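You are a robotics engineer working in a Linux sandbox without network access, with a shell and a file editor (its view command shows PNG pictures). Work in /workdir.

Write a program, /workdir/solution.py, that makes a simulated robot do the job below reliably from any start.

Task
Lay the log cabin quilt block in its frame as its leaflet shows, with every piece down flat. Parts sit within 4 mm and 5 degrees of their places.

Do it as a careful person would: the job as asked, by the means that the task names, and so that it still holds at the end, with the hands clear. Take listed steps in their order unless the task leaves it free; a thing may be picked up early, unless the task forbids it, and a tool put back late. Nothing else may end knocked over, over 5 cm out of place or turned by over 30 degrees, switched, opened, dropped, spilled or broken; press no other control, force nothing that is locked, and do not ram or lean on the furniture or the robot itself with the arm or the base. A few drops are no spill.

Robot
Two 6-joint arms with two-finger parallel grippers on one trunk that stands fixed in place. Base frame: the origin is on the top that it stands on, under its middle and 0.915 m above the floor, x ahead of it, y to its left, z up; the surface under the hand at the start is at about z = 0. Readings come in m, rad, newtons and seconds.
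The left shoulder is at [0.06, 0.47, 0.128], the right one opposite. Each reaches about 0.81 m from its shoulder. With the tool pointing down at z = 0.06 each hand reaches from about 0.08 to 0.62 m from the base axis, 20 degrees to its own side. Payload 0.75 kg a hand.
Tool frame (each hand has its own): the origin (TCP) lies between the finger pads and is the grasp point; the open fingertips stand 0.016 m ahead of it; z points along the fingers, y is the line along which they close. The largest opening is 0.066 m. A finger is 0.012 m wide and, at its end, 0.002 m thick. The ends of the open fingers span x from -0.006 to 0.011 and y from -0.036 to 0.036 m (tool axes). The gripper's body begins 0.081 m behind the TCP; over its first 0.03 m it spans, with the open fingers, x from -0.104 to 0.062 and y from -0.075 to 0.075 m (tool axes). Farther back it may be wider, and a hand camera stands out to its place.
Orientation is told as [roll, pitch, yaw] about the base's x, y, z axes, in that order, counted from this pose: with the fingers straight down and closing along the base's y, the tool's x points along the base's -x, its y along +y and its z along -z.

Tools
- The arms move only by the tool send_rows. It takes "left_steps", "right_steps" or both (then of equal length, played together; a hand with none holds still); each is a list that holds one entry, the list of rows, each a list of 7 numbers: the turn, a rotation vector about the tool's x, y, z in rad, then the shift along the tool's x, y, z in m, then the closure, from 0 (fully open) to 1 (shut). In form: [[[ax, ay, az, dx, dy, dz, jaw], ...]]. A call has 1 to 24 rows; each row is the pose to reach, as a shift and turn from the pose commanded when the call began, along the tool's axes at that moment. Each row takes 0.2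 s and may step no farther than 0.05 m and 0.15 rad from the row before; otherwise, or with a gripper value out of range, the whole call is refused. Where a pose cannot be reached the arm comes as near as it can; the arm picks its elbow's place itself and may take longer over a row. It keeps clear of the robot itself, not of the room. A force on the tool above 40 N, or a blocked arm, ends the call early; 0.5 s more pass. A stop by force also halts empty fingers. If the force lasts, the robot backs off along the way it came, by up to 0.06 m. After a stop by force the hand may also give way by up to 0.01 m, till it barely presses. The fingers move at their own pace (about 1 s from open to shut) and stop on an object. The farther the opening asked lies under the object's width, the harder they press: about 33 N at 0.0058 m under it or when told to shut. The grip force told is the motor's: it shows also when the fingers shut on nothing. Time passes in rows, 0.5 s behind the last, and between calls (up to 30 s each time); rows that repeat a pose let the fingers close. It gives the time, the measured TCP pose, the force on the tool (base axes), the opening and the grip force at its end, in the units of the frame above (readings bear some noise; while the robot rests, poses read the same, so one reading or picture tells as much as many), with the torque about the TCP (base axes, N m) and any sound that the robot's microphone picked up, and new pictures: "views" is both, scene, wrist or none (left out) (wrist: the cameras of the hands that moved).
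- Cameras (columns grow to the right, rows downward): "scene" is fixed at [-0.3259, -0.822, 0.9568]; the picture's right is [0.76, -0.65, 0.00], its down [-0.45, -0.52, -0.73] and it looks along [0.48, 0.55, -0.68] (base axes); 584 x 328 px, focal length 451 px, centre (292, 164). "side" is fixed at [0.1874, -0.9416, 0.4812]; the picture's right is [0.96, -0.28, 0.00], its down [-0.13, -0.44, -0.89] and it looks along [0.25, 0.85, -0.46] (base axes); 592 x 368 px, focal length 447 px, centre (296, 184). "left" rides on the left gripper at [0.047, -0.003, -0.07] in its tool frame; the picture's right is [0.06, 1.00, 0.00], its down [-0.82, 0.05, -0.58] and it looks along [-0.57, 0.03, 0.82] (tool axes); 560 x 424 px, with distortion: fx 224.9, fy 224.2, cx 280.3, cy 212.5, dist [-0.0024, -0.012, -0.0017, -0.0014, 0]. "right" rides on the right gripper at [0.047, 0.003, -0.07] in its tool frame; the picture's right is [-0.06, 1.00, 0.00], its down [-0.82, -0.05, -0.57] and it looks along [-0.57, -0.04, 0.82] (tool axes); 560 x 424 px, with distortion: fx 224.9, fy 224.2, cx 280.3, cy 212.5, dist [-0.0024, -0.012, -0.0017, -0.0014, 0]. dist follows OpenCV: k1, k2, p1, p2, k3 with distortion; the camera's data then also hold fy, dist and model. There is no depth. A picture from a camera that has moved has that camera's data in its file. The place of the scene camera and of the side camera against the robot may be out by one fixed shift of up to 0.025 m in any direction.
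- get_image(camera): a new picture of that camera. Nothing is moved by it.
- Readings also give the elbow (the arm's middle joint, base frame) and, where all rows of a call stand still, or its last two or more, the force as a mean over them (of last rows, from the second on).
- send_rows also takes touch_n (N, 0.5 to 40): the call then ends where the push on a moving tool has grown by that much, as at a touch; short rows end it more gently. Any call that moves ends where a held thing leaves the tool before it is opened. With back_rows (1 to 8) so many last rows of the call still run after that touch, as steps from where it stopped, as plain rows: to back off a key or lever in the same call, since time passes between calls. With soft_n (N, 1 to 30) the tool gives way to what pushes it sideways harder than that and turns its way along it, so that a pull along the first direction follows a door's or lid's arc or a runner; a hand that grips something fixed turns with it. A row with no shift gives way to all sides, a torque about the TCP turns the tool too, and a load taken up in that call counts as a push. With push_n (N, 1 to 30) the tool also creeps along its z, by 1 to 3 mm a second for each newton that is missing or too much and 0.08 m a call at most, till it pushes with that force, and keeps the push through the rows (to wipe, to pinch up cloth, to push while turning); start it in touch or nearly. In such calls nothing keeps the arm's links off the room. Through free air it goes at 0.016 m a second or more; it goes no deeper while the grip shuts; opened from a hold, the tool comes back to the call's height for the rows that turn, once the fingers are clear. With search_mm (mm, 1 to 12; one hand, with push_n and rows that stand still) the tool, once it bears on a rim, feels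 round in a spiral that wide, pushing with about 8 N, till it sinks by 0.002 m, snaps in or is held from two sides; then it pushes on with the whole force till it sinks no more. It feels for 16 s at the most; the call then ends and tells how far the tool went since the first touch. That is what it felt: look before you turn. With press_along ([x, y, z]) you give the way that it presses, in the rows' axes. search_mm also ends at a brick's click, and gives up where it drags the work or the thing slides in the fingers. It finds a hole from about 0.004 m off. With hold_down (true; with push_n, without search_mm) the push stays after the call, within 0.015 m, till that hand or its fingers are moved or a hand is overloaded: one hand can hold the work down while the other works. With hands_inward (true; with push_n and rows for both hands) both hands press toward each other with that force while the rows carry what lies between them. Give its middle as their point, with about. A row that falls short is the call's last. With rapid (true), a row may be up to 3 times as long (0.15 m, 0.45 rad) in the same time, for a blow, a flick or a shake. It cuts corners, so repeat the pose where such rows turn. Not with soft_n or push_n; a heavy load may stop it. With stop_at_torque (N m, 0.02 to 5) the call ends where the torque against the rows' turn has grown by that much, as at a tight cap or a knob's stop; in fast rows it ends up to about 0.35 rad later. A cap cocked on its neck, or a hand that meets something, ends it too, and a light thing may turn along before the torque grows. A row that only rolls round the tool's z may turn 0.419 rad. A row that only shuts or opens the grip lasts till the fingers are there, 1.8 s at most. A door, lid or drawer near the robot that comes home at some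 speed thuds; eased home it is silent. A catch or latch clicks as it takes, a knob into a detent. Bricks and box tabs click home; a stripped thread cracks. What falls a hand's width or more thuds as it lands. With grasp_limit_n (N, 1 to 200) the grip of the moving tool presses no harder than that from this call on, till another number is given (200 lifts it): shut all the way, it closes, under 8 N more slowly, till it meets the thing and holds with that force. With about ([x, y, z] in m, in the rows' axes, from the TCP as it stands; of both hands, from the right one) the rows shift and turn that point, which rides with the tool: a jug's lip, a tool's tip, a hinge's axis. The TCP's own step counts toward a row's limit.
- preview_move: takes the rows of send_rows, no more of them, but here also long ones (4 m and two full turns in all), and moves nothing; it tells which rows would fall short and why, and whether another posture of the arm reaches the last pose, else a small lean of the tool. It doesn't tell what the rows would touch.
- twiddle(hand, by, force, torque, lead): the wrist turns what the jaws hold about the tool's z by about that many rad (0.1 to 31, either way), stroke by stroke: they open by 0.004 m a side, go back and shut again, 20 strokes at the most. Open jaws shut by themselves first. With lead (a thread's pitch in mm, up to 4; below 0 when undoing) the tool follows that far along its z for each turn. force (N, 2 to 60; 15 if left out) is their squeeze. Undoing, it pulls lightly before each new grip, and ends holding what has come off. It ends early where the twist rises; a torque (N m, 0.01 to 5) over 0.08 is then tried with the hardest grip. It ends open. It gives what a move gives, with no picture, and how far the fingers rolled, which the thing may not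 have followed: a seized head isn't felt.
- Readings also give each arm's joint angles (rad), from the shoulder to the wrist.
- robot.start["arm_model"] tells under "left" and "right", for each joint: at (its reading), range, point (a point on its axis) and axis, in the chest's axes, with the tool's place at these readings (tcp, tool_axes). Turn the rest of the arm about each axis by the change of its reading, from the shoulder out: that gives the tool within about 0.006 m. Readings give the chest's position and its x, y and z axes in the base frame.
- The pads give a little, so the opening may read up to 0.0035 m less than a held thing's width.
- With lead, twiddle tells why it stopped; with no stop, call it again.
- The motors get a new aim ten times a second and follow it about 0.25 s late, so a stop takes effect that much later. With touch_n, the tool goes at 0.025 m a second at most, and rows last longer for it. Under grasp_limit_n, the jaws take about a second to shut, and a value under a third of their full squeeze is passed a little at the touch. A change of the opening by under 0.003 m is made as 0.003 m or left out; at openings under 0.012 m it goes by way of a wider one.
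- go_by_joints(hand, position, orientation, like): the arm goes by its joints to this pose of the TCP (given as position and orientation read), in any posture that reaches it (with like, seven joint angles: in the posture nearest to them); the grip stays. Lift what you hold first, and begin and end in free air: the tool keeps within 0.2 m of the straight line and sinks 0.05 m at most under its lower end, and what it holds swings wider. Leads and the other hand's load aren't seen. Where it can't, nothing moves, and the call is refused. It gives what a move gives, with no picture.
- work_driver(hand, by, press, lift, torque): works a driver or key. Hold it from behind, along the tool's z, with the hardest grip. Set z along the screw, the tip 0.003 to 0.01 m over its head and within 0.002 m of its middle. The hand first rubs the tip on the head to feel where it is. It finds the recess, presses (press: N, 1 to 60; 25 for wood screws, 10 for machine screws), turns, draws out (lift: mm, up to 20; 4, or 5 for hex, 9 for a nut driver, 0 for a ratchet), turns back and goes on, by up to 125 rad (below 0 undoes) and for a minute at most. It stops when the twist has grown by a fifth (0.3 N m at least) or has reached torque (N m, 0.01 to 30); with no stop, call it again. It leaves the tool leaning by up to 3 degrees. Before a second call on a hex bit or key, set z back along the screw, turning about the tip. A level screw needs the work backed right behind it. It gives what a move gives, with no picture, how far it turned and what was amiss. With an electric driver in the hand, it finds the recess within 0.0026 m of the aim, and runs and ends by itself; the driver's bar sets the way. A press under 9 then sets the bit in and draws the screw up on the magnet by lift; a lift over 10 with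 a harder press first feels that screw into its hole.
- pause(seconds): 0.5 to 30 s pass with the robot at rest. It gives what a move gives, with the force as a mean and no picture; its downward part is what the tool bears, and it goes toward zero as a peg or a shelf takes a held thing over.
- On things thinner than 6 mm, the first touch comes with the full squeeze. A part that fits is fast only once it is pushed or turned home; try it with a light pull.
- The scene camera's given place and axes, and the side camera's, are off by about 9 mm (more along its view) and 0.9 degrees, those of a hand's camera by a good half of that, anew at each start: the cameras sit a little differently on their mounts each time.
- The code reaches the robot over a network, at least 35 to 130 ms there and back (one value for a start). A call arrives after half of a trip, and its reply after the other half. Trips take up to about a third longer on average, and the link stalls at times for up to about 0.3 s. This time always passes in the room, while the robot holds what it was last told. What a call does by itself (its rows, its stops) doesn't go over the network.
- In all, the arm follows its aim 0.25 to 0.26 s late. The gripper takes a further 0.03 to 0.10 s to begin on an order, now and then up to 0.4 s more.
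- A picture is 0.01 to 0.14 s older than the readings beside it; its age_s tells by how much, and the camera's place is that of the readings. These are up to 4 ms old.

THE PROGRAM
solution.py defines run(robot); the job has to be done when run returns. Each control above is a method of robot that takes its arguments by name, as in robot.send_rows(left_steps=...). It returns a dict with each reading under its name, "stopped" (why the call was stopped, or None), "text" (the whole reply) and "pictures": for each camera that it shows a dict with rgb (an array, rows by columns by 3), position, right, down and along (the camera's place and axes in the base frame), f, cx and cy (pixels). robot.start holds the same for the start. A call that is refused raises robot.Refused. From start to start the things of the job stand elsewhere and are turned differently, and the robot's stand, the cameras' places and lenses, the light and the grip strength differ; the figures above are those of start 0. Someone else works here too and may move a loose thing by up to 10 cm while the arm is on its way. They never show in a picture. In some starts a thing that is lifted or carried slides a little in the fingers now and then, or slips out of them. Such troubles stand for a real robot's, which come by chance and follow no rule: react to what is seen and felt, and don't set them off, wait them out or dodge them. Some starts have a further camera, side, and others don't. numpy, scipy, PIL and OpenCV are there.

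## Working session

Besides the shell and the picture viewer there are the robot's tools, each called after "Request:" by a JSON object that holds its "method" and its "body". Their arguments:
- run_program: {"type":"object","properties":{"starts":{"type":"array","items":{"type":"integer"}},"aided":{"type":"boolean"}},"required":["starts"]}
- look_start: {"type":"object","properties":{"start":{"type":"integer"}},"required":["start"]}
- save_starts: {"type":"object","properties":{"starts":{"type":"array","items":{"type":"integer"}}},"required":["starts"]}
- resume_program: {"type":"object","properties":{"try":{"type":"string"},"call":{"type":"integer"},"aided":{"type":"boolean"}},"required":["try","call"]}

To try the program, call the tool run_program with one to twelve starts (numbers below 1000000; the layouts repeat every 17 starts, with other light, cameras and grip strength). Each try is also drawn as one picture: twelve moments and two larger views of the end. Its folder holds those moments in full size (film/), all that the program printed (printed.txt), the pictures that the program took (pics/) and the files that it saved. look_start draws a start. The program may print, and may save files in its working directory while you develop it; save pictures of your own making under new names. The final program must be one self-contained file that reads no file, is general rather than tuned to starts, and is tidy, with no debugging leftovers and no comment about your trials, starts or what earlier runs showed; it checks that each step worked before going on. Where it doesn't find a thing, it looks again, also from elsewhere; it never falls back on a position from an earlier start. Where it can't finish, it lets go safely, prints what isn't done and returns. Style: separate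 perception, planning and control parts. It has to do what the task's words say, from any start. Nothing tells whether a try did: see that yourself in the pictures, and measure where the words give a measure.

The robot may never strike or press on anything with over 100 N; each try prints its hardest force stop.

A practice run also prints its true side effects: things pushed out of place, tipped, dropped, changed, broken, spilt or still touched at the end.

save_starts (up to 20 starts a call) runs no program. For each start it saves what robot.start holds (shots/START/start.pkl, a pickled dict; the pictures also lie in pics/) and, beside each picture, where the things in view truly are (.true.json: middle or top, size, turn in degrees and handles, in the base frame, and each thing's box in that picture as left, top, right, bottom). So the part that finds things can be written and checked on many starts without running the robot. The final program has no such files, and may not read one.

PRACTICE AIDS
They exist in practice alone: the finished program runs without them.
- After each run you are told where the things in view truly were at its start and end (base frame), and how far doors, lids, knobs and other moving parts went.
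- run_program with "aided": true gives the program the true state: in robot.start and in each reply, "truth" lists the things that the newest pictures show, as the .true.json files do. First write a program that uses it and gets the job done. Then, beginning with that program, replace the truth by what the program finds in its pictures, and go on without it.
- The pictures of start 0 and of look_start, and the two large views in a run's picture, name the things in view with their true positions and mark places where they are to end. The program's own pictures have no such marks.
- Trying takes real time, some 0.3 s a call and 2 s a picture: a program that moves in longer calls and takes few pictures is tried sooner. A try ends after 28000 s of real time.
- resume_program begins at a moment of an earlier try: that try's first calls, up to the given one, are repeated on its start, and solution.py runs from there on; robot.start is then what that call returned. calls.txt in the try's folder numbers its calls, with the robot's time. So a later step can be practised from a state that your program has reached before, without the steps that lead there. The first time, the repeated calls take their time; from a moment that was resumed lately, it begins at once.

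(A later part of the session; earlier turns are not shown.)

```bash
cd /workdir && cat src/3_scene.py src/4_control.py
```

```text
class HandCamera:
    """Turns the robot's replies into pictures, once it knows how it sits on the hand."""

    def __init__(self, start, calibration):
        self.calibration, self.side = calibration, calibration.chain.side
        data = start['pictures'][self.side]
        axes = Rotation.from_matrix(np.c_[data['right'], data['down'], data['along']]).as_matrix()
        self.mount = inv(read_tool(start, self.side) @ Calibration.PADS) @ pose(data['position'], axes)
        self.white = table_white(data['rgb'])

    def picture(self, reply):
        picture = Picture(reply['pictures'][self.side], self.white, self.calibration,
                          self.calibration.chain.angles_in(reply), self.mount)
        picture.hide_fingers(reply[self.side + '_opening'])
        return picture

    def calibrate(self, replies):
        self.white = np.median([table_white(reply['pictures'][self.side]['rgb']) for reply in replies], axis=0)
        views = [(self.picture(reply), reply[self.side + '_opening']) for reply in replies]
        mount, share = calibrate_mount(views, self.mount)
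        if share > 0.7:
            self.mount = mount
        return share > 0.7


class TopView:
    """What a picture shows, laid out as seen from straight above, for matching outlines."""

    def __init__(self, picture, step):
        self.picture, self.step = picture, step
        eye, ahead = picture.camera[:3, 3], picture.camera[:3, 2]
        axis = self._axis(max(0.3, 1.1 * eye[2]))
        self.grid = eye[:2] + eye[2] * ahead[:2] + np.dstack(np.meshgrid(axis, axis, indexing='ij'))

    def _axis(self, radius):
        return np.arange(-(radius // self.step), radius // self.step + 1) * self.step

    def layer(self, image, height):
        return sample(image, self.picture.project(np.dstack([self.grid, np.full(self.grid.shape[:2], height)])))

    def matches(self, terms, radius, period, count):
        """The best (score, position, yaw) for a sum of terms (layer, stencil(x, y), weight)."""
        x, y = np.meshgrid(self._axis(radius), self._axis(radius), indexing='ij')
        yaws = np.arange(-period / 2, period / 2, 5 * DEG)
        scores = np.zeros((len(yaws),) + self.grid.shape[:2], np.float32)
        for score, cos, sin in zip(scores, np.cos(yaws), np.sin(yaws)):
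            for layer, stencil, weight in terms:
                kernel = np.float32(stencil(abs(cos * x + sin * y), abs(cos * y - sin * x)))
                score += cv2.filter2D(layer, -1, weight * kernel / kernel.sum(), borderType=cv2.BORDER_CONSTANT)
        best = scores.max(0)
        peaks = np.argwhere((best == cv2.dilate(best, np.ones((9, 9)))) & (best > 0.25))
        return [(best[row, column], self.grid[row, column], yaws[scores[:, row, column].argmax()])
                for row, column in sorted(peaks, key=lambda peak: -best[tuple(peak)])[:count]]


def frame_candidates(picture):
    """Poses at which a square of dark rim shows, the camera being a little higher or lower."""
    def band(inner, outer):
        return lambda x, y: (inner <= np.maximum(x, y)) & (np.maximum(x, y) < outer)

    view, eye, found = TopView(picture, 4 * MM), picture.camera[:3, 3], []
    for scale in (0.93, 1, 1.07):
        rim, wood = (view.layer(picture.likeness(material) * picture.clear, eye[2] - scale * (eye[2] - RIM_TOP))
                     for material in ('rim', 'wood'))
        terms = [(rim, band(OPENING, OUTSIDE), 1), (rim, band(OUTSIDE + 6 * MM, OUTSIDE + 20 * MM), -0.5),
                 (rim, band(OPENING - 20 * MM, OPENING - 6 * MM), -0.5), (wood, band(0, OPENING), 0.3)]
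        found += [(score, level((*eye[:2] + (position - eye[:2]) / scale, 0), yaw))
                  for score, position, yaw in view.matches(terms, 0.19, np.pi / 2, 1)]
    return [placement for _, placement in sorted(found, key=lambda match: -match[0])]


def piece_candidates(picture, piece, base):
    """Poses at which the piece's colour fills its outline, if it lies at the height base."""
    view = TopView(picture, 3 * MM)
    length, width, height = piece.size
    levels = (base + 0.2 * height, base + height)
    clear = np.minimum(*(view.layer(picture.clear, z) for z in levels))
    filled = np.minimum(*(view.layer(picture.likeness(piece.colour), z) for z in levels)) * clear

    def inside(x, y, margin=0.0):
        return (x < length / 2 + margin) & (y < width / 2 + margin)

    terms = [(1.5 * filled - 0.5 * clear, inside, 1),
             (filled, lambda x, y: inside(x, y, 12 * MM) & (y > width / 2 + 3 * MM), -0.5),
             (filled, lambda x, y: inside(x, y, 12 * MM) & (x > length / 2 + 3 * MM) & (y < width / 2), -0.5)]
    return [level((*position, base + height / 2), yaw)
            for _, position, yaw in view.matches(terms, length / 2 + 25 * MM, np.pi, 3)]


class Scene:
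    """Where the frame and the pieces are.  Each picture refines that and the arms' calibration."""

    NEARBY = 0.08       # how far a calibration's remainder holds

    def __init__(self, calibrations):
        self.frame = Frame()
        self.pieces = [Piece(entry) for entry in PATTERN]
        self.held = None
        self.belief = Belief([*calibrations, self.frame, *self.pieces])
        for calibration in calibrations:
            self.belief.loosen({calibration: np.diag(Calibration.SPREAD)})
        self._viewpoints = {}

    def bodies(self):
        return [body for body in [self.frame] + self.pieces if body.pose is not None and body is not self.held]

    def on_frame(self):
        return [body for body in self.bodies() if body.on_frame]

    def unsettle(self, body, own):
        self.belief.unsettle(body, own, self.on_frame() if body is self.frame else ())

    def put(self, piece, placement, own):
        """Notes the piece at a new pose, known within a spread."""
        self.belief.put(piece, placement, own)
        piece.on_frame = (self.frame.pose is not None and
                          abs(apply(inv(self.frame.pose), placement[:3, 3])[:2]).max() < OUTSIDE)

    def enter(self, picture):
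        """Lets the calibration's remainder fade with the way from that camera's last picture."""
        calibration = picture.calibration
        step = difference(picture.tool, self._viewpoints.get(calibration, picture.tool))
        self._viewpoints[calibration] = picture.tool
        kept = np.ones(Calibration.UNKNOWNS)
        kept[Calibration.REMAINDER] = 0.95 * np.exp(-(norm(step[:3]) + 0.1 * norm(step[3:])) / self.NEARBY)
        calibration.estimate = calibration.estimate * kept
        self.belief.fade(calibration, kept)
        self.belief.loosen({calibration: np.diag(np.sqrt(1 - kept ** 2) * Calibration.SPREAD)})
        picture.place()

    def follow_frame(self, picture, *unsettled, length=150, share=0.65):
        """Aligns the frame and what rests on it with the picture, and tells whether they are there.
        The unsettled pieces are left out."""
        group = [body for body in self.on_frame() if body not in unsettled]
        fit = Fit(self.belief, picture, self.bodies(), group).search(*group).refine()
        support = fit.support(*group)
        return fit.conclude(support.length > length and support._replace(ends=[]).confirms(share=share))

    def follow_piece(self, picture, piece):
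        """Aligns the piece with the picture, and tells whether it is about where it was."""
        fit = Fit(self.belief, picture, self.bodies(), [piece]).search(piece).refine()
        return fit.conclude(fit.support(piece).confirms(ends=1))

    def follow_held(self, picture, grip):
        """The held piece's pose in the tool frame, or None if it is not about where grip says."""
        piece = self.held
        guesses = [(0, piece.freedom(2, 0.7, 1, 2))]
        guesses += [(along * MM, piece.freedom(7, 1, 2, 10)) for along in (0, 20, -20, 40, -40, 60, -60)
                    if abs(along) * MM < piece.size[0] / 2]
        for along, own in guesses:
            alone = Belief([piece]).put(piece, picture.tool @ grip @ shift(along), own)
            fit = Fit(alone, picture, self.bodies() + [piece], [piece]).search(piece).refine()
            if fit.support(piece).confirms(ends=1):
                picture.hide_piece(piece)
                return inv(picture.tool) @ piece.pose
        return None

    def find_frame(self, picture):
        """Looks for the frame all over the picture; what rests on it goes along."""
        frame = self.frame
        before = {body: body.pose for body in self.on_frame()}
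        last = before.get(frame, pose())
        for candidate in frame_candidates(picture):
            frame.pose = level(candidate[:3, 3], yaw_of(last) + wrap(yaw_of(candidate) - yaw_of(last), np.pi / 2))
            for body in before:
                body.pose = frame.pose @ inv(last) @ before[body]
            self.unsettle(frame, spread(8, 0, 0, 3))
            if self.follow_frame(picture, length=700, share=0.8):
                return True
        frame.pose = None
        for body in before:
            body.pose = before[body]
        return False

    def find_piece(self, picture, piece, anyhow=False):
        """Looks for the piece all over the picture: lying flat on a tray, or else lying anyhow."""
        piece.pose = None
        if (picture.likeness(piece.colour) * picture.clear).sum() < 80:
            return False
        others = self.bodies()
        guesses = [(TRAY_FLOOR, 0)]
        if anyhow:
            guesses += [(FLOOR, 0), (0.035, 0), (0.012, 12), (0.03, 12)]
        best, best_merit = None, 0
        for base, tilt in guesses:
            for candidate in piece_candidates(picture, piece, base):
                alone = Belief([piece]).put(piece, candidate, piece.freedom(6, 5, 6, tilt))
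                fit = Fit(alone, picture, others + [piece], [piece]).search(piece).refine()
                support = fit.support(piece)
                merit = support.edges + 0.3 * support.colour - 0.04 * bool(tilt)
                if support.confirms(ends=2, share=0.8) and merit > best_merit and not self._taken(piece, others):
                    best, best_merit = (piece.pose, tilt), merit
        piece.pose = None
        if best:
            self.put(piece, best[0], piece.freedom(5, 5, 4, best[1] / 3))
        return best is not None

    @staticmethod
    def _taken(piece, others):
        """Whether the piece's middle would lie within another piece of its colour."""
        return any((abs(apply(inv(other.pose), piece.pose[:3, 3])) < other.size / 2).all()
                   for other in others if isinstance(other, Piece) and other.colour == piece.colour)


# ======================================================================================
# Control
# ======================================================================================

class Arm:
    """Moves one hand to true poses.

    Each soft joint only moves once its command leads it by enough to overcome weight and
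    friction, so the rows carry that lead.  The last row of a move leads by the weight alone, so
    that the joints do not creep on.
    """

    WIDEST = 0.066
    FAST, SLOW, GENTLE = 28 * MM, 12 * MM, 3 * MM       # mean way per row
    TURN_PER_METRE = 3.2                                # a row's turn per way

    def __init__(self, robot, side):
        self.robot, self.side = robot, side
        self.chain = Chain(robot.start, side)
        self.calibration = Calibration(self.chain)
        self.reply = robot.start
        self.command = None                 # the pose last sent; unknown at first and after a stop
        self.closure = 0.0
        self.learnt = np.zeros((2, 6))      # additions to the leads, backward and forward

    @property
    def angles(self):
        return self.chain.angles_in(self.reply)

    @property
    def tool(self):
        return self.calibration.tool(self.angles)

    @property
    def opening(self):
        return self.reply[self.side + '_opening']

    def _command_for(self, angles, directions):
        """The pose to send for these angles, the joints moving backward (-1), forward (1) or not."""
        reach = norm((self.chain.forward(angles)[0][:3, 3] - self.chain.shoulder)[:2])
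        backward, forward = self.learnt + 1e-3 * np.array([[-3, -1.5 - 87 * reach, -13, -2.5, -4, -3],
                                                           [3, 9.5 - 29 * reach, 0.5, 2.5, 5, 3]])
        return self.chain.forward(angles + (backward + forward + directions * (forward - backward)) / 2)[0]

    def _path(self, goals, pace):
        """Poses a row apart, easing into and out of each goal."""
        path = [self.tool]
        for goal in goals:
            first = path[-1]
            step = difference(goal, first)
            rows = int(np.ceil(max(norm(step[:3]), norm(step[3:]) / self.TURN_PER_METRE) / pace)) + 1
            path += [displaced(first, step * (1 - np.cos(np.pi * row / rows)) / 2) for row in range(1, rows + 1)]
        return path[1:]

    def _follow(self, goals, pace):
        """Goes through the poses.  Gives the joints' last directions and their misses."""
        angles = [self.angles]
        for tool in self._path(goals, pace):
            angles.append(self.calibration.angles_for(tool, angles[-1]))
        changes = np.diff(angles, axis=0)
        directions = np.sign(changes) * (abs(changes) > 1e-4)
        commands = [self._command_for(*row) for row in zip(angles, np.vstack([directions[0], directions]))]
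        self._send(commands + [commands[-1], self._command_for(angles[-1], 0)])
        return directions[-1], angles[-1] - self.angles

    def _send(self, commands):
        poses = [self.command]
        for command in commands:
            first = poses[-1]
            step = difference(command, first)
            parts = int(max(norm(step[:3]) / 0.049, norm(step[3:]) / 0.147)) + 1
            poses += [displaced(first, step * (part + 1) / parts) for part in range(parts)]
        for batch in np.array_split(poses[1:], np.ceil((len(poses) - 1) / 24)):
            self._rows([[*turn_of(step), *step[:3, 3]] for step in inv(self.command) @ batch])
            self.command = batch[-1]

    def _rows(self, rows):
        rows = [[*map(float, row), self.closure] for row in rows]
        self._call(self.robot.send_rows, views='none', **{self.side + '_steps': [rows]})

    def _call(self, control, **arguments):
        try:
            self.reply = control(**arguments)
            trouble = self.reply['stopped'] or ('out of reach' if 'out of reach' in self.reply['text'] else None)
        except self.robot.Refused as refusal:
            trouble = refusal
        if trouble:
            self.command = None
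            raise Mishap(f'the {self.side} arm stopped: {trouble}')

    def move(self, *goals, pace=FAST, within=None):
        """Goes through the poses; in free air, within tells how near to settle at the last."""
        directions, misses = self._follow(goals, pace)
        for _ in range(4 if within else 0):
            for row, direction in enumerate((-1, 1)):
                self.learnt[row] += 0.15 * misses * (directions == direction)
            self.learnt = np.clip(self.learnt, -6e-3, 6e-3)
            miss = difference(goals[-1], self.tool)
            if max(abs(miss[:3]).max(), 0.1 * abs(miss[3:]).max()) < within:
                break
            directions, misses = self._follow(goals[-1:], self.GENTLE)

    def regain(self, height):
        """Rises to free air and levels the hand by the joints, after which the command is known."""
        if self.tool[2, 3] < height - 0.01:
            self.command = self._command_for(self.angles, 0)
            self._follow([self.chain.drawn_in(shift(z=height - self.tool[2, 3]) @ self.tool)], self.SLOW)
        reading = read_tool(self.reply, self.side)
        yaw = float(yaw_of(reading @ FINGERS_DOWN))
        goal = self.chain.drawn_in(level(reading[:3, 3], yaw) @ FINGERS_DOWN)
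        self._call(self.robot.go_by_joints, hand=self.side, position=goal[:3, 3].tolist(),
                   orientation=[0.0, 0.0, yaw], like=list(self.reply[self.side + '_joint angles']))
        self.command = goal

    def set_fingers(self, opening, wait=True):
        """Sets the opening at once, or else during the next move."""
        self.closure = float(np.clip(1 - opening / self.WIDEST, 0, 1))
        if wait:
            self._rows([np.zeros(6)])

    def photograph(self):
        """The last readings together with a new picture."""
        return {**self.reply, 'pictures': self.robot.get_image(camera=self.side)['pictures']}
```

```bash
cd /workdir && cat src/5_planning.py; cat dev/build.sh dev/hooks.py dev/extra.py
```

```text
# ======================================================================================
# Planning
# ======================================================================================

GRIP_DEPTH = 6 * MM         # a laid piece stands only 8 mm above its outer neighbour
CLEAR_HEIGHT = 62 * MM      # what travels stays above this, and so above every piece
FARTHEST_GRIP = 0.40        # farther ahead the hand would meet what stands behind the work
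ATTEMPTS = 8                # mishaps allowed per piece


class Unfinished(Exception):
    """The job cannot be completed."""


class Seat:
    """Where a piece lies once all before it are pushed outward, and the walls around it.

    Its x points to the end that goes in first, the one with the higher wall; side tells which way
    along its y the outer wall is, and is 0 for the hearth.
    """

    def __init__(self, piece, walls):
        """walls maps (axis, sign) to the distance and top of the free space's wall; it is updated."""
        self.size = length, width, height = piece.size
        along = int(abs(piece.place[0, 0]) < 0.5)
        across, side = 1 - along, int(np.sign(piece.place[1 - along, 3]))
        end = max((1, -1), key=lambda sign: walls[along, sign][1])
        centre = np.array([(walls[axis, 1][0] - walls[axis, -1][0]) / 2 for axis in (0, 1)])
        if side:
            centre[across] = side * (walls[across, side][0] - width / 2)
            walls[across, side] = (walls[across, side][0] - width, FLOOR + height)
        self.pose = level((*centre, 0), along * np.pi / 2 + (end < 0) * np.pi)
        self.side = side * np.sign(self.pose[across, 1])
        self.slack = walls[along, 1][0] + walls[along, -1][0] - length
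        self.first_wall, self.last_wall = walls[along, end][1], walls[along, -end][1]

    def at(self, along, outward, first_end, last_end):
        """A pose in the frame's axes: off the seat's middle, its ends' undersides at these heights."""
        return (self.pose @ shift(along, outward * self.side, (first_end + last_end) / 2)
                @ spin(y=np.arcsin((last_end - first_end) / self.size[0])) @ shift(z=self.size[2] / 2))

    def way_in(self, down):
        """The pose above the seat and the poses on the way in, to the height down.

        A log dips one end in, well clear of the walls, and slides up to that end's wall; that
        brings the other end clear, so it can go down level and then outward to its wall.  The
        hearth goes straight down.
        """
        if not self.side:
            above = self.first_wall + 5 * MM
            return self.at(0, 0, above, above), [self.at(0, 0, down, down)]
        first, last = self.first_wall - 4.5 * MM, self.last_wall + 3.5 * MM
        back, ahead, inward = self.slack / 2 - 4.5 * MM, 3 * MM - self.slack / 2, -4 * MM
        return (self.at(back, inward, first + 9.5 * MM, last + 9.5 * MM),
                [self.at(back, inward, first, last), self.at(ahead, inward, first, last),
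                 self.at(ahead, inward, down, down), self.at(0, 1.5 * MM, down, down)])

    def misfit(self, placement):
        """For a pose in the frame's axes: how far the worse end is off along, across and upward."""
        ends = apply(inv(self.pose) @ placement, np.array([(1, 0, -1), (-1, 0, -1)]) * self.size / 2)
        across = -ends[:, 1] * self.side if self.side else abs(ends[:, 1])
        return np.array([abs(ends[:, 0].mean()), across.max(), ends[:, 2].max() - FLOOR])


class Hand:
    """An arm with its camera."""

    def __init__(self, robot, side):
        self.arm = Arm(robot, side)
        self.camera = HandCamera(robot.start, self.arm.calibration)
        self.outward = 1 if side == 'left' else -1
        self.easy_yaw = -30 * DEG * self.outward
        self.home = self.station(0.2, 0.22) if side == 'left' else self.station(0.24, 0.37)
        self.parked = False

    def station(self, ahead, aside, height=0.3):
        return self.arm.chain.drawn_in(shift(ahead, aside * self.outward, height) @ FINGERS_DOWN)

    def easiest(self, piece, placement, grip):
        """The turn of the piece into itself that spares the wrist, for a pose and a grip."""
        period = np.pi / 2 if piece.size[0] == piece.size[1] else np.pi
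        off = yaw_of(placement @ inv(grip) @ FINGERS_DOWN) - self.easy_yaw
        return spin(z=wrap(off, period) - off)


class Job:
    JOLT = spread(1.5, 0, 0, 0.7)       # how far the loose frame slides at a touch

    def __init__(self, robot):
        self.left, self.right = self.hands = Hand(robot, 'left'), Hand(robot, 'right')
        self.scene = Scene([hand.arm.calibration for hand in self.hands])
        walls = {(axis, sign): (OPENING, RIM_TOP) for axis in (0, 1) for sign in (1, -1)}
        self.seats = {piece: Seat(piece, walls) for piece in self.scene.pieces}
        self.holder = None      # the hand that holds scene.held
        self.grip = None        # that piece's pose in its tool frame
        self.origin = None      # and where the piece was taken from

    # ---- getting about ----

    def travel_height(self, hand):
        below = self.scene.held.size[2] if hand is self.holder else 15 * MM
        return CLEAR_HEIGHT + below + FINGERTIP - GRIP_DEPTH

    def aloft(self, hand, tool):
        return hand.arm.chain.drawn_in(shift(z=max(0, self.travel_height(hand) - tool[2, 3])) @ tool)

    def travel(self, hand, goal):
        """Goes up, over and down to the goal, the other hand having made way."""
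        for other in self.hands:
            if other is not hand:
                self.park(other)
        hand.parked = False
        self._fly(hand, goal)

    def _fly(self, hand, goal):
        low = [tool for tool in (hand.arm.tool, goal) if tool[2, 3] < self.travel_height(hand) - 4 * MM]
        hand.arm.move(*(self.aloft(hand, tool) for tool in low), goal)

    def park(self, hand):
        if not hand.parked:
            self._fly(hand, hand.home)
            hand.parked = True

    # ---- looking ----

    def picture(self, hand):
        """A new picture.  If the hand holds a piece, it also tells how the piece sits."""
        picture = hand.camera.picture(hand.arm.photograph())
        self.scene.enter(picture)
        if hand is self.holder:
            self.check_hold()
            grip = self.scene.follow_held(picture, self.grip)
            if grip is None:
                raise Mishap(f'the {self.scene.held.name} is not seen in the fingers')
            self.grip = grip
        return picture

    def see_frame(self, picture, *unsettled):
        scene = self.scene
        if not scene.follow_frame(picture, *unsettled):
            scene.unsettle(scene.frame, spread(5, 0, 0, 2))
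            if not (scene.follow_frame(picture, *unsettled, length=400, share=0.8) or scene.find_frame(picture)):
                scene.frame_lost = True
                raise Mishap('the frame is not where it was')

    def see_piece(self, hand, piece, own):
        """Looks at a piece that may have shifted by a spread."""
        scene, picture = self.scene, self.picture(hand)
        if piece.on_frame:
            self.see_frame(picture, piece)
        scene.unsettle(piece, own)
        if not scene.follow_piece(picture, piece):
            scene.find_piece(picture, piece, anyhow=True)
            raise Mishap(f'the {piece.name} is not where it was')

    def find_frame(self, hand):
        for ahead, aside in ((0.19, 0.05), (0.28, 0.12), (0.19, 0.22), (0.3, 0.3)):
            self.travel(hand, hand.station(ahead, aside, 0.25))
            if self.scene.find_frame(self.picture(hand)):
                return
        raise Unfinished('the frame is not to be found')

    def calibrate(self, hand):
        for aside in (0.05, 0.2, 0.3):
            hand.arm.set_fingers(25 * MM, wait=False)
            self.travel(hand, hand.station(0.19, aside, 0.25))
            narrow = hand.arm.photograph()
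            hand.arm.set_fingers(Arm.WIDEST)
            if hand.camera.calibrate([narrow, hand.arm.photograph()]):
                return
        raise Unfinished(f'the {hand.arm.side} camera does not show the fingers')

    def survey(self, hand):
        """Looks over the hand's own tray for the pieces."""
        self.park(hand)
        picture = self.picture(hand)
        for piece in self.scene.pieces:
            if piece.pose is None:
                self.scene.find_piece(picture, piece)

    def search(self, piece, hands):
        """Looks over the table from place after place until the piece is found."""
        for hand in hands:
            hand.arm.set_fingers(Arm.WIDEST, wait=False)
            for ahead, aside in ((0.16, 0.22), (0.29, 0.22), (0.32, 0.4), (0.19, 0.42), (0.17, 0.05), (0.28, 0.06)):
                self.travel(hand, hand.station(ahead, aside, 0.22))
                if self.scene.find_piece(self.picture(hand), piece, anyhow=True):
                    return
        raise Unfinished(f'the {piece.name} is not to be found')

    def view_of(self, hand, piece):
        """A pose from which the hand's camera sees all of the piece."""
        length, _, height = piece.size
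        piece.pose = piece.pose @ hand.easiest(piece, piece.pose, FINGERS_DOWN)
        over = level(piece.pose[:3, 3], yaw_of(piece.pose))
        return self.aloft(hand, over @ shift(-max(0, length / 2 - 25 * MM), 0, height / 2 + 66 * MM) @ FINGERS_DOWN)

    # ---- taking and putting ----

    def grasp_of(self, piece):
        length, _, height = piece.size
        back = np.clip(max(0, piece.pose[0, 3] - FARTHEST_GRIP) * piece.pose[0, 0], -length / 4, length / 4)
        return piece.pose @ shift(-back, 0, height / 2 + FINGERTIP - GRIP_DEPTH) @ FINGERS_DOWN

    def reaches(self, hand, piece, placement):
        height = CLEAR_HEIGHT + piece.size[2] + FINGERTIP - GRIP_DEPTH
        return hand.arm.chain.reaches(shift(*placement[:2, 3], height) @ FINGERS_DOWN)

    def hand_for(self, piece):
        able = [hand for hand in (self.right, self.left) if self.reaches(hand, piece, piece.pose)]
        if not able:
            raise Unfinished(f'the {piece.name} is out of reach')
        seat = self.scene.frame.pose @ self.seats[piece].pose
        return max(able, key=lambda hand: self.reaches(hand, piece, seat))

    def pick(self, hand, piece):
        arm, scene, width = hand.arm, self.scene, piece.size[1]
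        arm.set_fingers(width + 16 * MM, wait=False)
        self.travel(hand, self.view_of(hand, piece))
        self.see_piece(hand, piece, piece.freedom(2, 2, 0.5, 0))
        arm.move(self.grasp_of(piece) @ shift(z=-GRIP_DEPTH - 10 * MM))
        self.see_piece(hand, piece, piece.freedom(0.5, 0.5, 0, 0))
        grasp = self.grasp_of(piece)
        arm.move(grasp @ shift(z=-GRIP_DEPTH - 4 * MM), grasp, pace=Arm.SLOW, within=1 * MM)
        if piece.on_frame:
            scene.unsettle(scene.frame, self.JOLT / 3)
        self.holder, scene.held, self.origin = hand, piece, piece.pose
        self.grip = shift(y=-(inv(arm.tool) @ piece.pose)[1, 3]) @ inv(arm.tool) @ piece.pose
        piece.laid = piece.on_frame = False
        arm.set_fingers(width - 7 * MM)
        self.check_hold()
        arm.move(self.aloft(hand, arm.tool), pace=Arm.SLOW)
        self.check_hold()

    def holds(self):
        return -4.5 * MM < self.holder.arm.opening - self.scene.held.size[1] < 2 * MM

    def check_hold(self):
        if not self.holds():
            raise Mishap(f'the {self.scene.held.name} is not in the fingers')

    def let_go(self, base):
        """Opens the fingers, so that the piece settles on the height base, and draws them up."""
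        arm, piece = self.holder.arm, self.scene.held
        placement = arm.tool @ self.grip
        self.scene.put(piece, level((*placement[:2, 3], base + piece.size[2] / 2), yaw_of(placement)),
                       piece.freedom(1.5, 1.5, 0.5, 0))
        self.holder = self.scene.held = None
        arm.set_fingers(piece.size[1] + 12 * MM)

    def tool_for(self, placement):
        """The tool's pose that brings the held piece to a pose in the frame's axes."""
        return self.scene.frame.pose @ placement @ inv(self.grip)

    def line_up(self, hand, placement, within):
        """Brings the held piece from behind, where the frame shows best, to a pose above it."""
        self.travel(hand, self.aloft(hand, self.tool_for(placement) @ shift(x=60 * MM)))
        for _ in range(5):
            self.see_frame(self.picture(hand))
            miss = difference(self.tool_for(placement), hand.arm.tool)
            if max(abs(miss[:3]).max(), abs(miss[3:]).max() * self.scene.held.size[0] / 2) < within:
                return
            hand.arm.move(self.tool_for(placement), pace=Arm.SLOW, within=within / 2)
        raise Mishap(f'the {self.scene.held.name} does not line up')

    def insert(self, hand, piece):
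        arm, scene, seat = hand.arm, self.scene, self.seats[piece]
        flip = hand.easiest(piece, scene.frame.pose @ seat.pose, self.grip)
        self.line_up(hand, seat.way_in(FLOOR)[0] @ flip, 2.5 * MM)
        depth = FINGERTIP + piece.size[2] / 2 - self.grip[2, 3]
        down = FLOOR + max(1 * MM, depth - 7 * MM)
        arm.move(*(self.tool_for(placement @ flip) for placement in seat.way_in(down)[1]), pace=Arm.GENTLE)
        for push in (2 * MM, 3 * MM, None):
            scene.unsettle(scene.frame, self.JOLT)
            self.see_frame(self.picture(hand))
            _, gap, up = seat.misfit(inv(scene.frame.pose) @ arm.tool @ self.grip)
            if FLOOR + up > down + 3 * MM:
                raise Mishap(f'the {piece.name} does not go down')
            if gap < 0.7 * MM or not seat.side or not push:
                break
            arm.move(self.tool_for(seat.at(0, push, down, down) @ flip), pace=Arm.GENTLE)
        self.let_go(FLOOR)
        scene.unsettle(scene.frame, self.JOLT / 2)

    def hand_on(self, hand, piece):
        """Rests the piece on the first log, where both hands reach it."""
        frame, support = self.scene.frame, self.scene.pieces[0]
        base = FLOOR + support.size[2]
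        rest = self.seats[support].at(0, 3 * MM, base, base) @ shift(z=(piece.size[2] - support.size[2]) / 2)
        if not (support.laid and all(self.reaches(each, piece, frame.pose @ rest) for each in self.hands)):
            raise Unfinished(f'the {piece.name} cannot be handed on')
        rest = rest @ hand.easiest(piece, frame.pose @ rest, self.grip)
        self.line_up(hand, shift(z=20 * MM) @ rest, 4 * MM)
        hand.arm.move(self.tool_for(shift(z=5 * MM) @ rest), self.tool_for(rest), pace=2 * Arm.GENTLE)
        self.let_go(base)
        self.scene.unsettle(frame, self.JOLT / 2)

    def check(self, hand, piece):
        """Looks whether the piece lies flat in its seat."""
        seat = self.seats[piece]
        self.travel(hand, self.view_of(hand, piece))
        self.see_piece(hand, piece, piece.freedom(0, 0, 2, 2))
        along, gap, up = seat.misfit(inv(self.scene.frame.pose) @ piece.pose)
        if up > 2 * MM or along > seat.slack / 2 + 1 * MM or gap > (1.2 if seat.side else 3) * MM:
            raise Mishap(f'the {piece.name} does not sit well')
        piece.laid = True

    # ---- the whole ----

    def advance(self, piece):
        """Takes the piece one stage nearer to its seat."""
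        if self.holder is None:
            if piece.pose is None:
                self.search(piece, sorted(self.hands, key=lambda hand: hand.parked))
            self.pick(self.hand_for(piece), piece)
        hand = self.holder
        if self.reaches(hand, piece, self.scene.frame.pose @ self.seats[piece].pose):
            self.insert(hand, piece)
            self.check(hand, piece)
        else:
            self.hand_on(hand, piece)

    def recover(self):
        for hand in self.hands:
            if hand.arm.command is None:
                hand.arm.regain(self.travel_height(hand))
        if self.holder and not self.holds():
            hand, piece = self.holder, self.scene.held
            self.holder = self.scene.held = piece.pose = None
            hand.arm.set_fingers(Arm.WIDEST)
            self._fly(hand, hand.station(hand.arm.tool[0, 3] - 0.05, hand.outward * hand.arm.tool[1, 3], 0.18))
            self.scene.find_piece(self.picture(hand), piece, anyhow=True)

    def work(self):
        self.recover()
        for hand in (self.right, self.left):
            self.calibrate(hand)
            self.find_frame(hand)
            self.survey(hand)
        for piece in self.scene.pieces:
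            mishaps = 0
            while not piece.laid:
                try:
                    self.advance(piece)
                except Mishap as mishap:
                    print(f'Trying again: {mishap}.')
                    mishaps += 1
                    if mishaps > ATTEMPTS:
                        raise Unfinished(mishap) from None
                    self.recover()

    def leave(self):
        for hand in self.hands:
            self.park(hand)


def run(robot):
    job = Job(robot)
    try:
        job.work()
        print('The quilt block is laid.')
    except Unfinished as reason:
        missing = ', '.join(piece.name for piece in job.scene.pieces if not piece.laid)
        print(f'Not done, as {reason}.  Not laid: {missing}.')
    job.leave()
#!/bin/sh
cd /workdir && cat src/[0-9]_*.py > solution.py
[ "$1" = final ] || cat dev/hooks.py >> solution.py
[ -f dev/extra.py ] && [ "$1" != final ] && cat dev/extra.py >> solution.py
python3 -m py_compile solution.py && rm -rf __pycache__ && wc -l solution.py


# ---------------- development hooks ----------------
import pickle as _pickle, time as _time, os as _os, traceback as _tb
np.set_printoptions(suppress=True, linewidth=200, precision=1)
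_LOG = open('log.txt', 'w'); _S = dict(n=0, call=0, t=0, job=None, replies=[]); _ims = []
def log(*a):
    print(f'[{_S["call"]:3d} {_S["t"]:5.0f}]', *a, file=_LOG); _LOG.flush()
_print = print
def print(*a, **k):
    _print(*a, **k)
    if 'file' not in k: log('PRINT', *a)
_U = np.array([MM] * 3 + [DEG] * 3)
def _draw(pic, bodies, measured=None, z=1.5, text=''):
    im = np.clip(pic.rgb[..., ::-1] * (.7 + .3 * pic.clear[..., None]), 0, 255).astype(np.uint8)
    im = cv2.resize(im, None, fx=z, fy=z, interpolation=cv2.INTER_CUBIC)
    e = Edges(pic, bodies, measured or bodies)
    if len(e.point):
        o, s = e.offsets(2)
        for p, a, b, al in zip(e.pixel, o, s, e.alone):
            c = ((0, 255, 0) if al else (255, 255, 0)) if abs(a) < (1 if al else 2) and b > 9 else (0, 0, 255)
            cv2.circle(im, tuple(np.int32((p + .5) * z * 16 - 8).tolist()), int(z * 10), c, -1, cv2.LINE_AA, 4)
    im = np.ascontiguousarray(im[::-1, ::-1]); cv2.putText(im, text, (5, 18), 0, .55, (0, 255, 255), 1, cv2.LINE_AA)
    return im
def _save(pic, bodies, text, measured=None):
    _os.makedirs('ov', exist_ok=True); _S['n'] += 1
    cv2.imwrite(f'ov/{_S["call"]:03d}_{_S["n"]:03d}.jpg', _draw(pic, bodies, measured, text=f'{_S["call"]} {text}'), [1, 85])
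def _wrap(cls, name):
    def deco(f):
        old = getattr(cls, name); setattr(cls, name, lambda *a, **k: f(old, *a, **k))
    return deco
_sup = []
@_wrap(Fit, 'support')
def _(old, s, *b):
    r = old(s, *b); _sup[:] = [f'L{r.length:.0f} e{r.edges:.2f} c{r.colour:.2f} ends{[round(float(x),2) for x in r.ends]}', s]
    return r
@_wrap(Fit, 'conclude')
def _(old, s, ok):
    body = s.measured[0]; y = s.root @ s.moved
    a = inv(s.first[body]) @ s.picture.calibration._tool(s.picture.angles, s.first[s.picture.calibration]); b = inv(body.pose) @ s.picture.tool
    log('  follow', body.name, ok, _sup[0], 'rel', difference(b, a) / _U, 'chi %.1f' % norm(s.moved), 'at', body.pose[:3, 3] / MM, round(yaw_of(body.pose) / DEG, 1))
    _save(s.picture, s.bodies, f'{"" if ok else "FAILED "}follow {body.name} {_sup[0]}', s.measured)
    return old(s, ok)
@_wrap(Scene, 'follow_held')
def _(old, s, pic, grip):
    clear = pic.clear.copy(); r = old(s, pic, grip)
    nominal = inv(shift(z=s.held.size[2] / 2 + FINGERTIP - GRIP_DEPTH) @ FINGERS_DOWN)
    log('  held', _sup[0], None if r is None else difference(inv(nominal) @ r, pose()) / _U)
    after, pic.clear = pic.clear, clear; _save(pic, s.bodies() + [s.held], f'held {r is not None} {_sup[0]}', [s.held]); pic.clear = after
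    return r
@_wrap(Scene, 'find_frame')
def _(old, s, pic):
    r = old(s, pic); log('  find_frame', r, _sup[:1], s.frame.pose is not None and (s.frame.pose[:2, 3] / MM, round(yaw_of(s.frame.pose) / DEG, 1)))
    r or _save(pic, s.bodies(), f'find_frame {r}'); return r
@_wrap(Scene, 'find_piece')
def _(old, s, pic, piece, anyhow=False):
    r = old(s, pic, piece, anyhow)
    if r or anyhow:
        log('  find_piece', piece.name, r, r and (piece.pose[:3, 3] / MM, round(yaw_of(piece.pose) / DEG, 1), round(tilt_of(piece.pose) / DEG, 1), piece.on_frame))
        _save(pic, s.bodies(), f'find {piece.name} {r}')
    return r
@_wrap(Arm, 'move')
def _(old, s, *goals, **k):
    c = _S['call']
    old(s, *goals, **k)
    log('  move', s.side[0], goals[-1][:3, 3] / MM, round(yaw_of(goals[-1] @ FINGERS_DOWN) / DEG), 'miss', difference(s.tool, goals[-1]) / _U, 'calls', _S['call'] - c, 'op', round(s.opening / MM, 1))
@_wrap(Seat, 'misfit')
def _(old, s, placement):
    r = old(s, placement); e = apply(inv(s.pose) @ placement, np.array([(1, 0, -1), (-1, 0, -1)]) * s.size / 2); e = e[np.argsort(-e[:, 0])]
    log('  MISFIT along %.1f' % (e[:, 0].mean() / MM), 'outward', e[:, 1] * (s.side or 1) / MM, 'up', (e[:, 2] - FLOOR) / MM); return r
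@_wrap(HandCamera, 'calibrate')
def _(old, s, replies):
    m = s.mount; r = old(s, replies); log('  mount', s.side, r, difference(s.mount, m) / _U); return r
for _n in [n for n in ('pick', 'insert', 'hand_on', 'check', 'recover', 'search', 'let_go', 'inspect', 'nudge', 'survey', 'set_down', 'right_up') if hasattr(Job, n)]:
    def _mk(n):
        @_wrap(Job, n)
        def _(old, s, *a, **k):
            log(n.upper(), *[x.name if hasattr(x, 'name') else x.arm.side for x in a if isinstance(x, (Piece, Hand))]); return old(s, *a, **k)
    _mk(_n)
class _Spy:
    def __init__(s, robot): s._r = robot; s.start = robot.start; s.Refused = robot.Refused
    def __getattr__(s, n):
        f = getattr(s._r, n)
        def g(**k):
            r = f(**k); _S['call'] += 1; _S['t'] = r.get('t', _S['t'])
            if r.get('stopped') or 'sound' in r['text'] or 'heard' in r['text']: log('REPLY', r['stopped'], [l for l in r['text'].split('\n') if not l.startswith(('left_', 'right_', 'chest'))])
            _S['replies'].append((n, {**r, 'pictures': {c: {a: b for a, b in p.items() if a != 'rgb'} for c, p in r['pictures'].items()}}))
            return r
        return g
_run = run
def run(robot):
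    t0 = _time.process_time()
    try: _run(_Spy(robot))
    except Exception: log(_tb.format_exc()); raise
    finally:
        _pickle.dump((robot.start, _S['replies']), open('replies.pkl', 'wb')); log('cpu', round(_time.process_time() - t0))
ATTEMPTS = 3
@_wrap(Job, 'advance')
def _(old, s, piece):
    if s.scene.pieces.index(piece) >= 2: raise Unfinished('dev limit')
    return old(s, piece)
```

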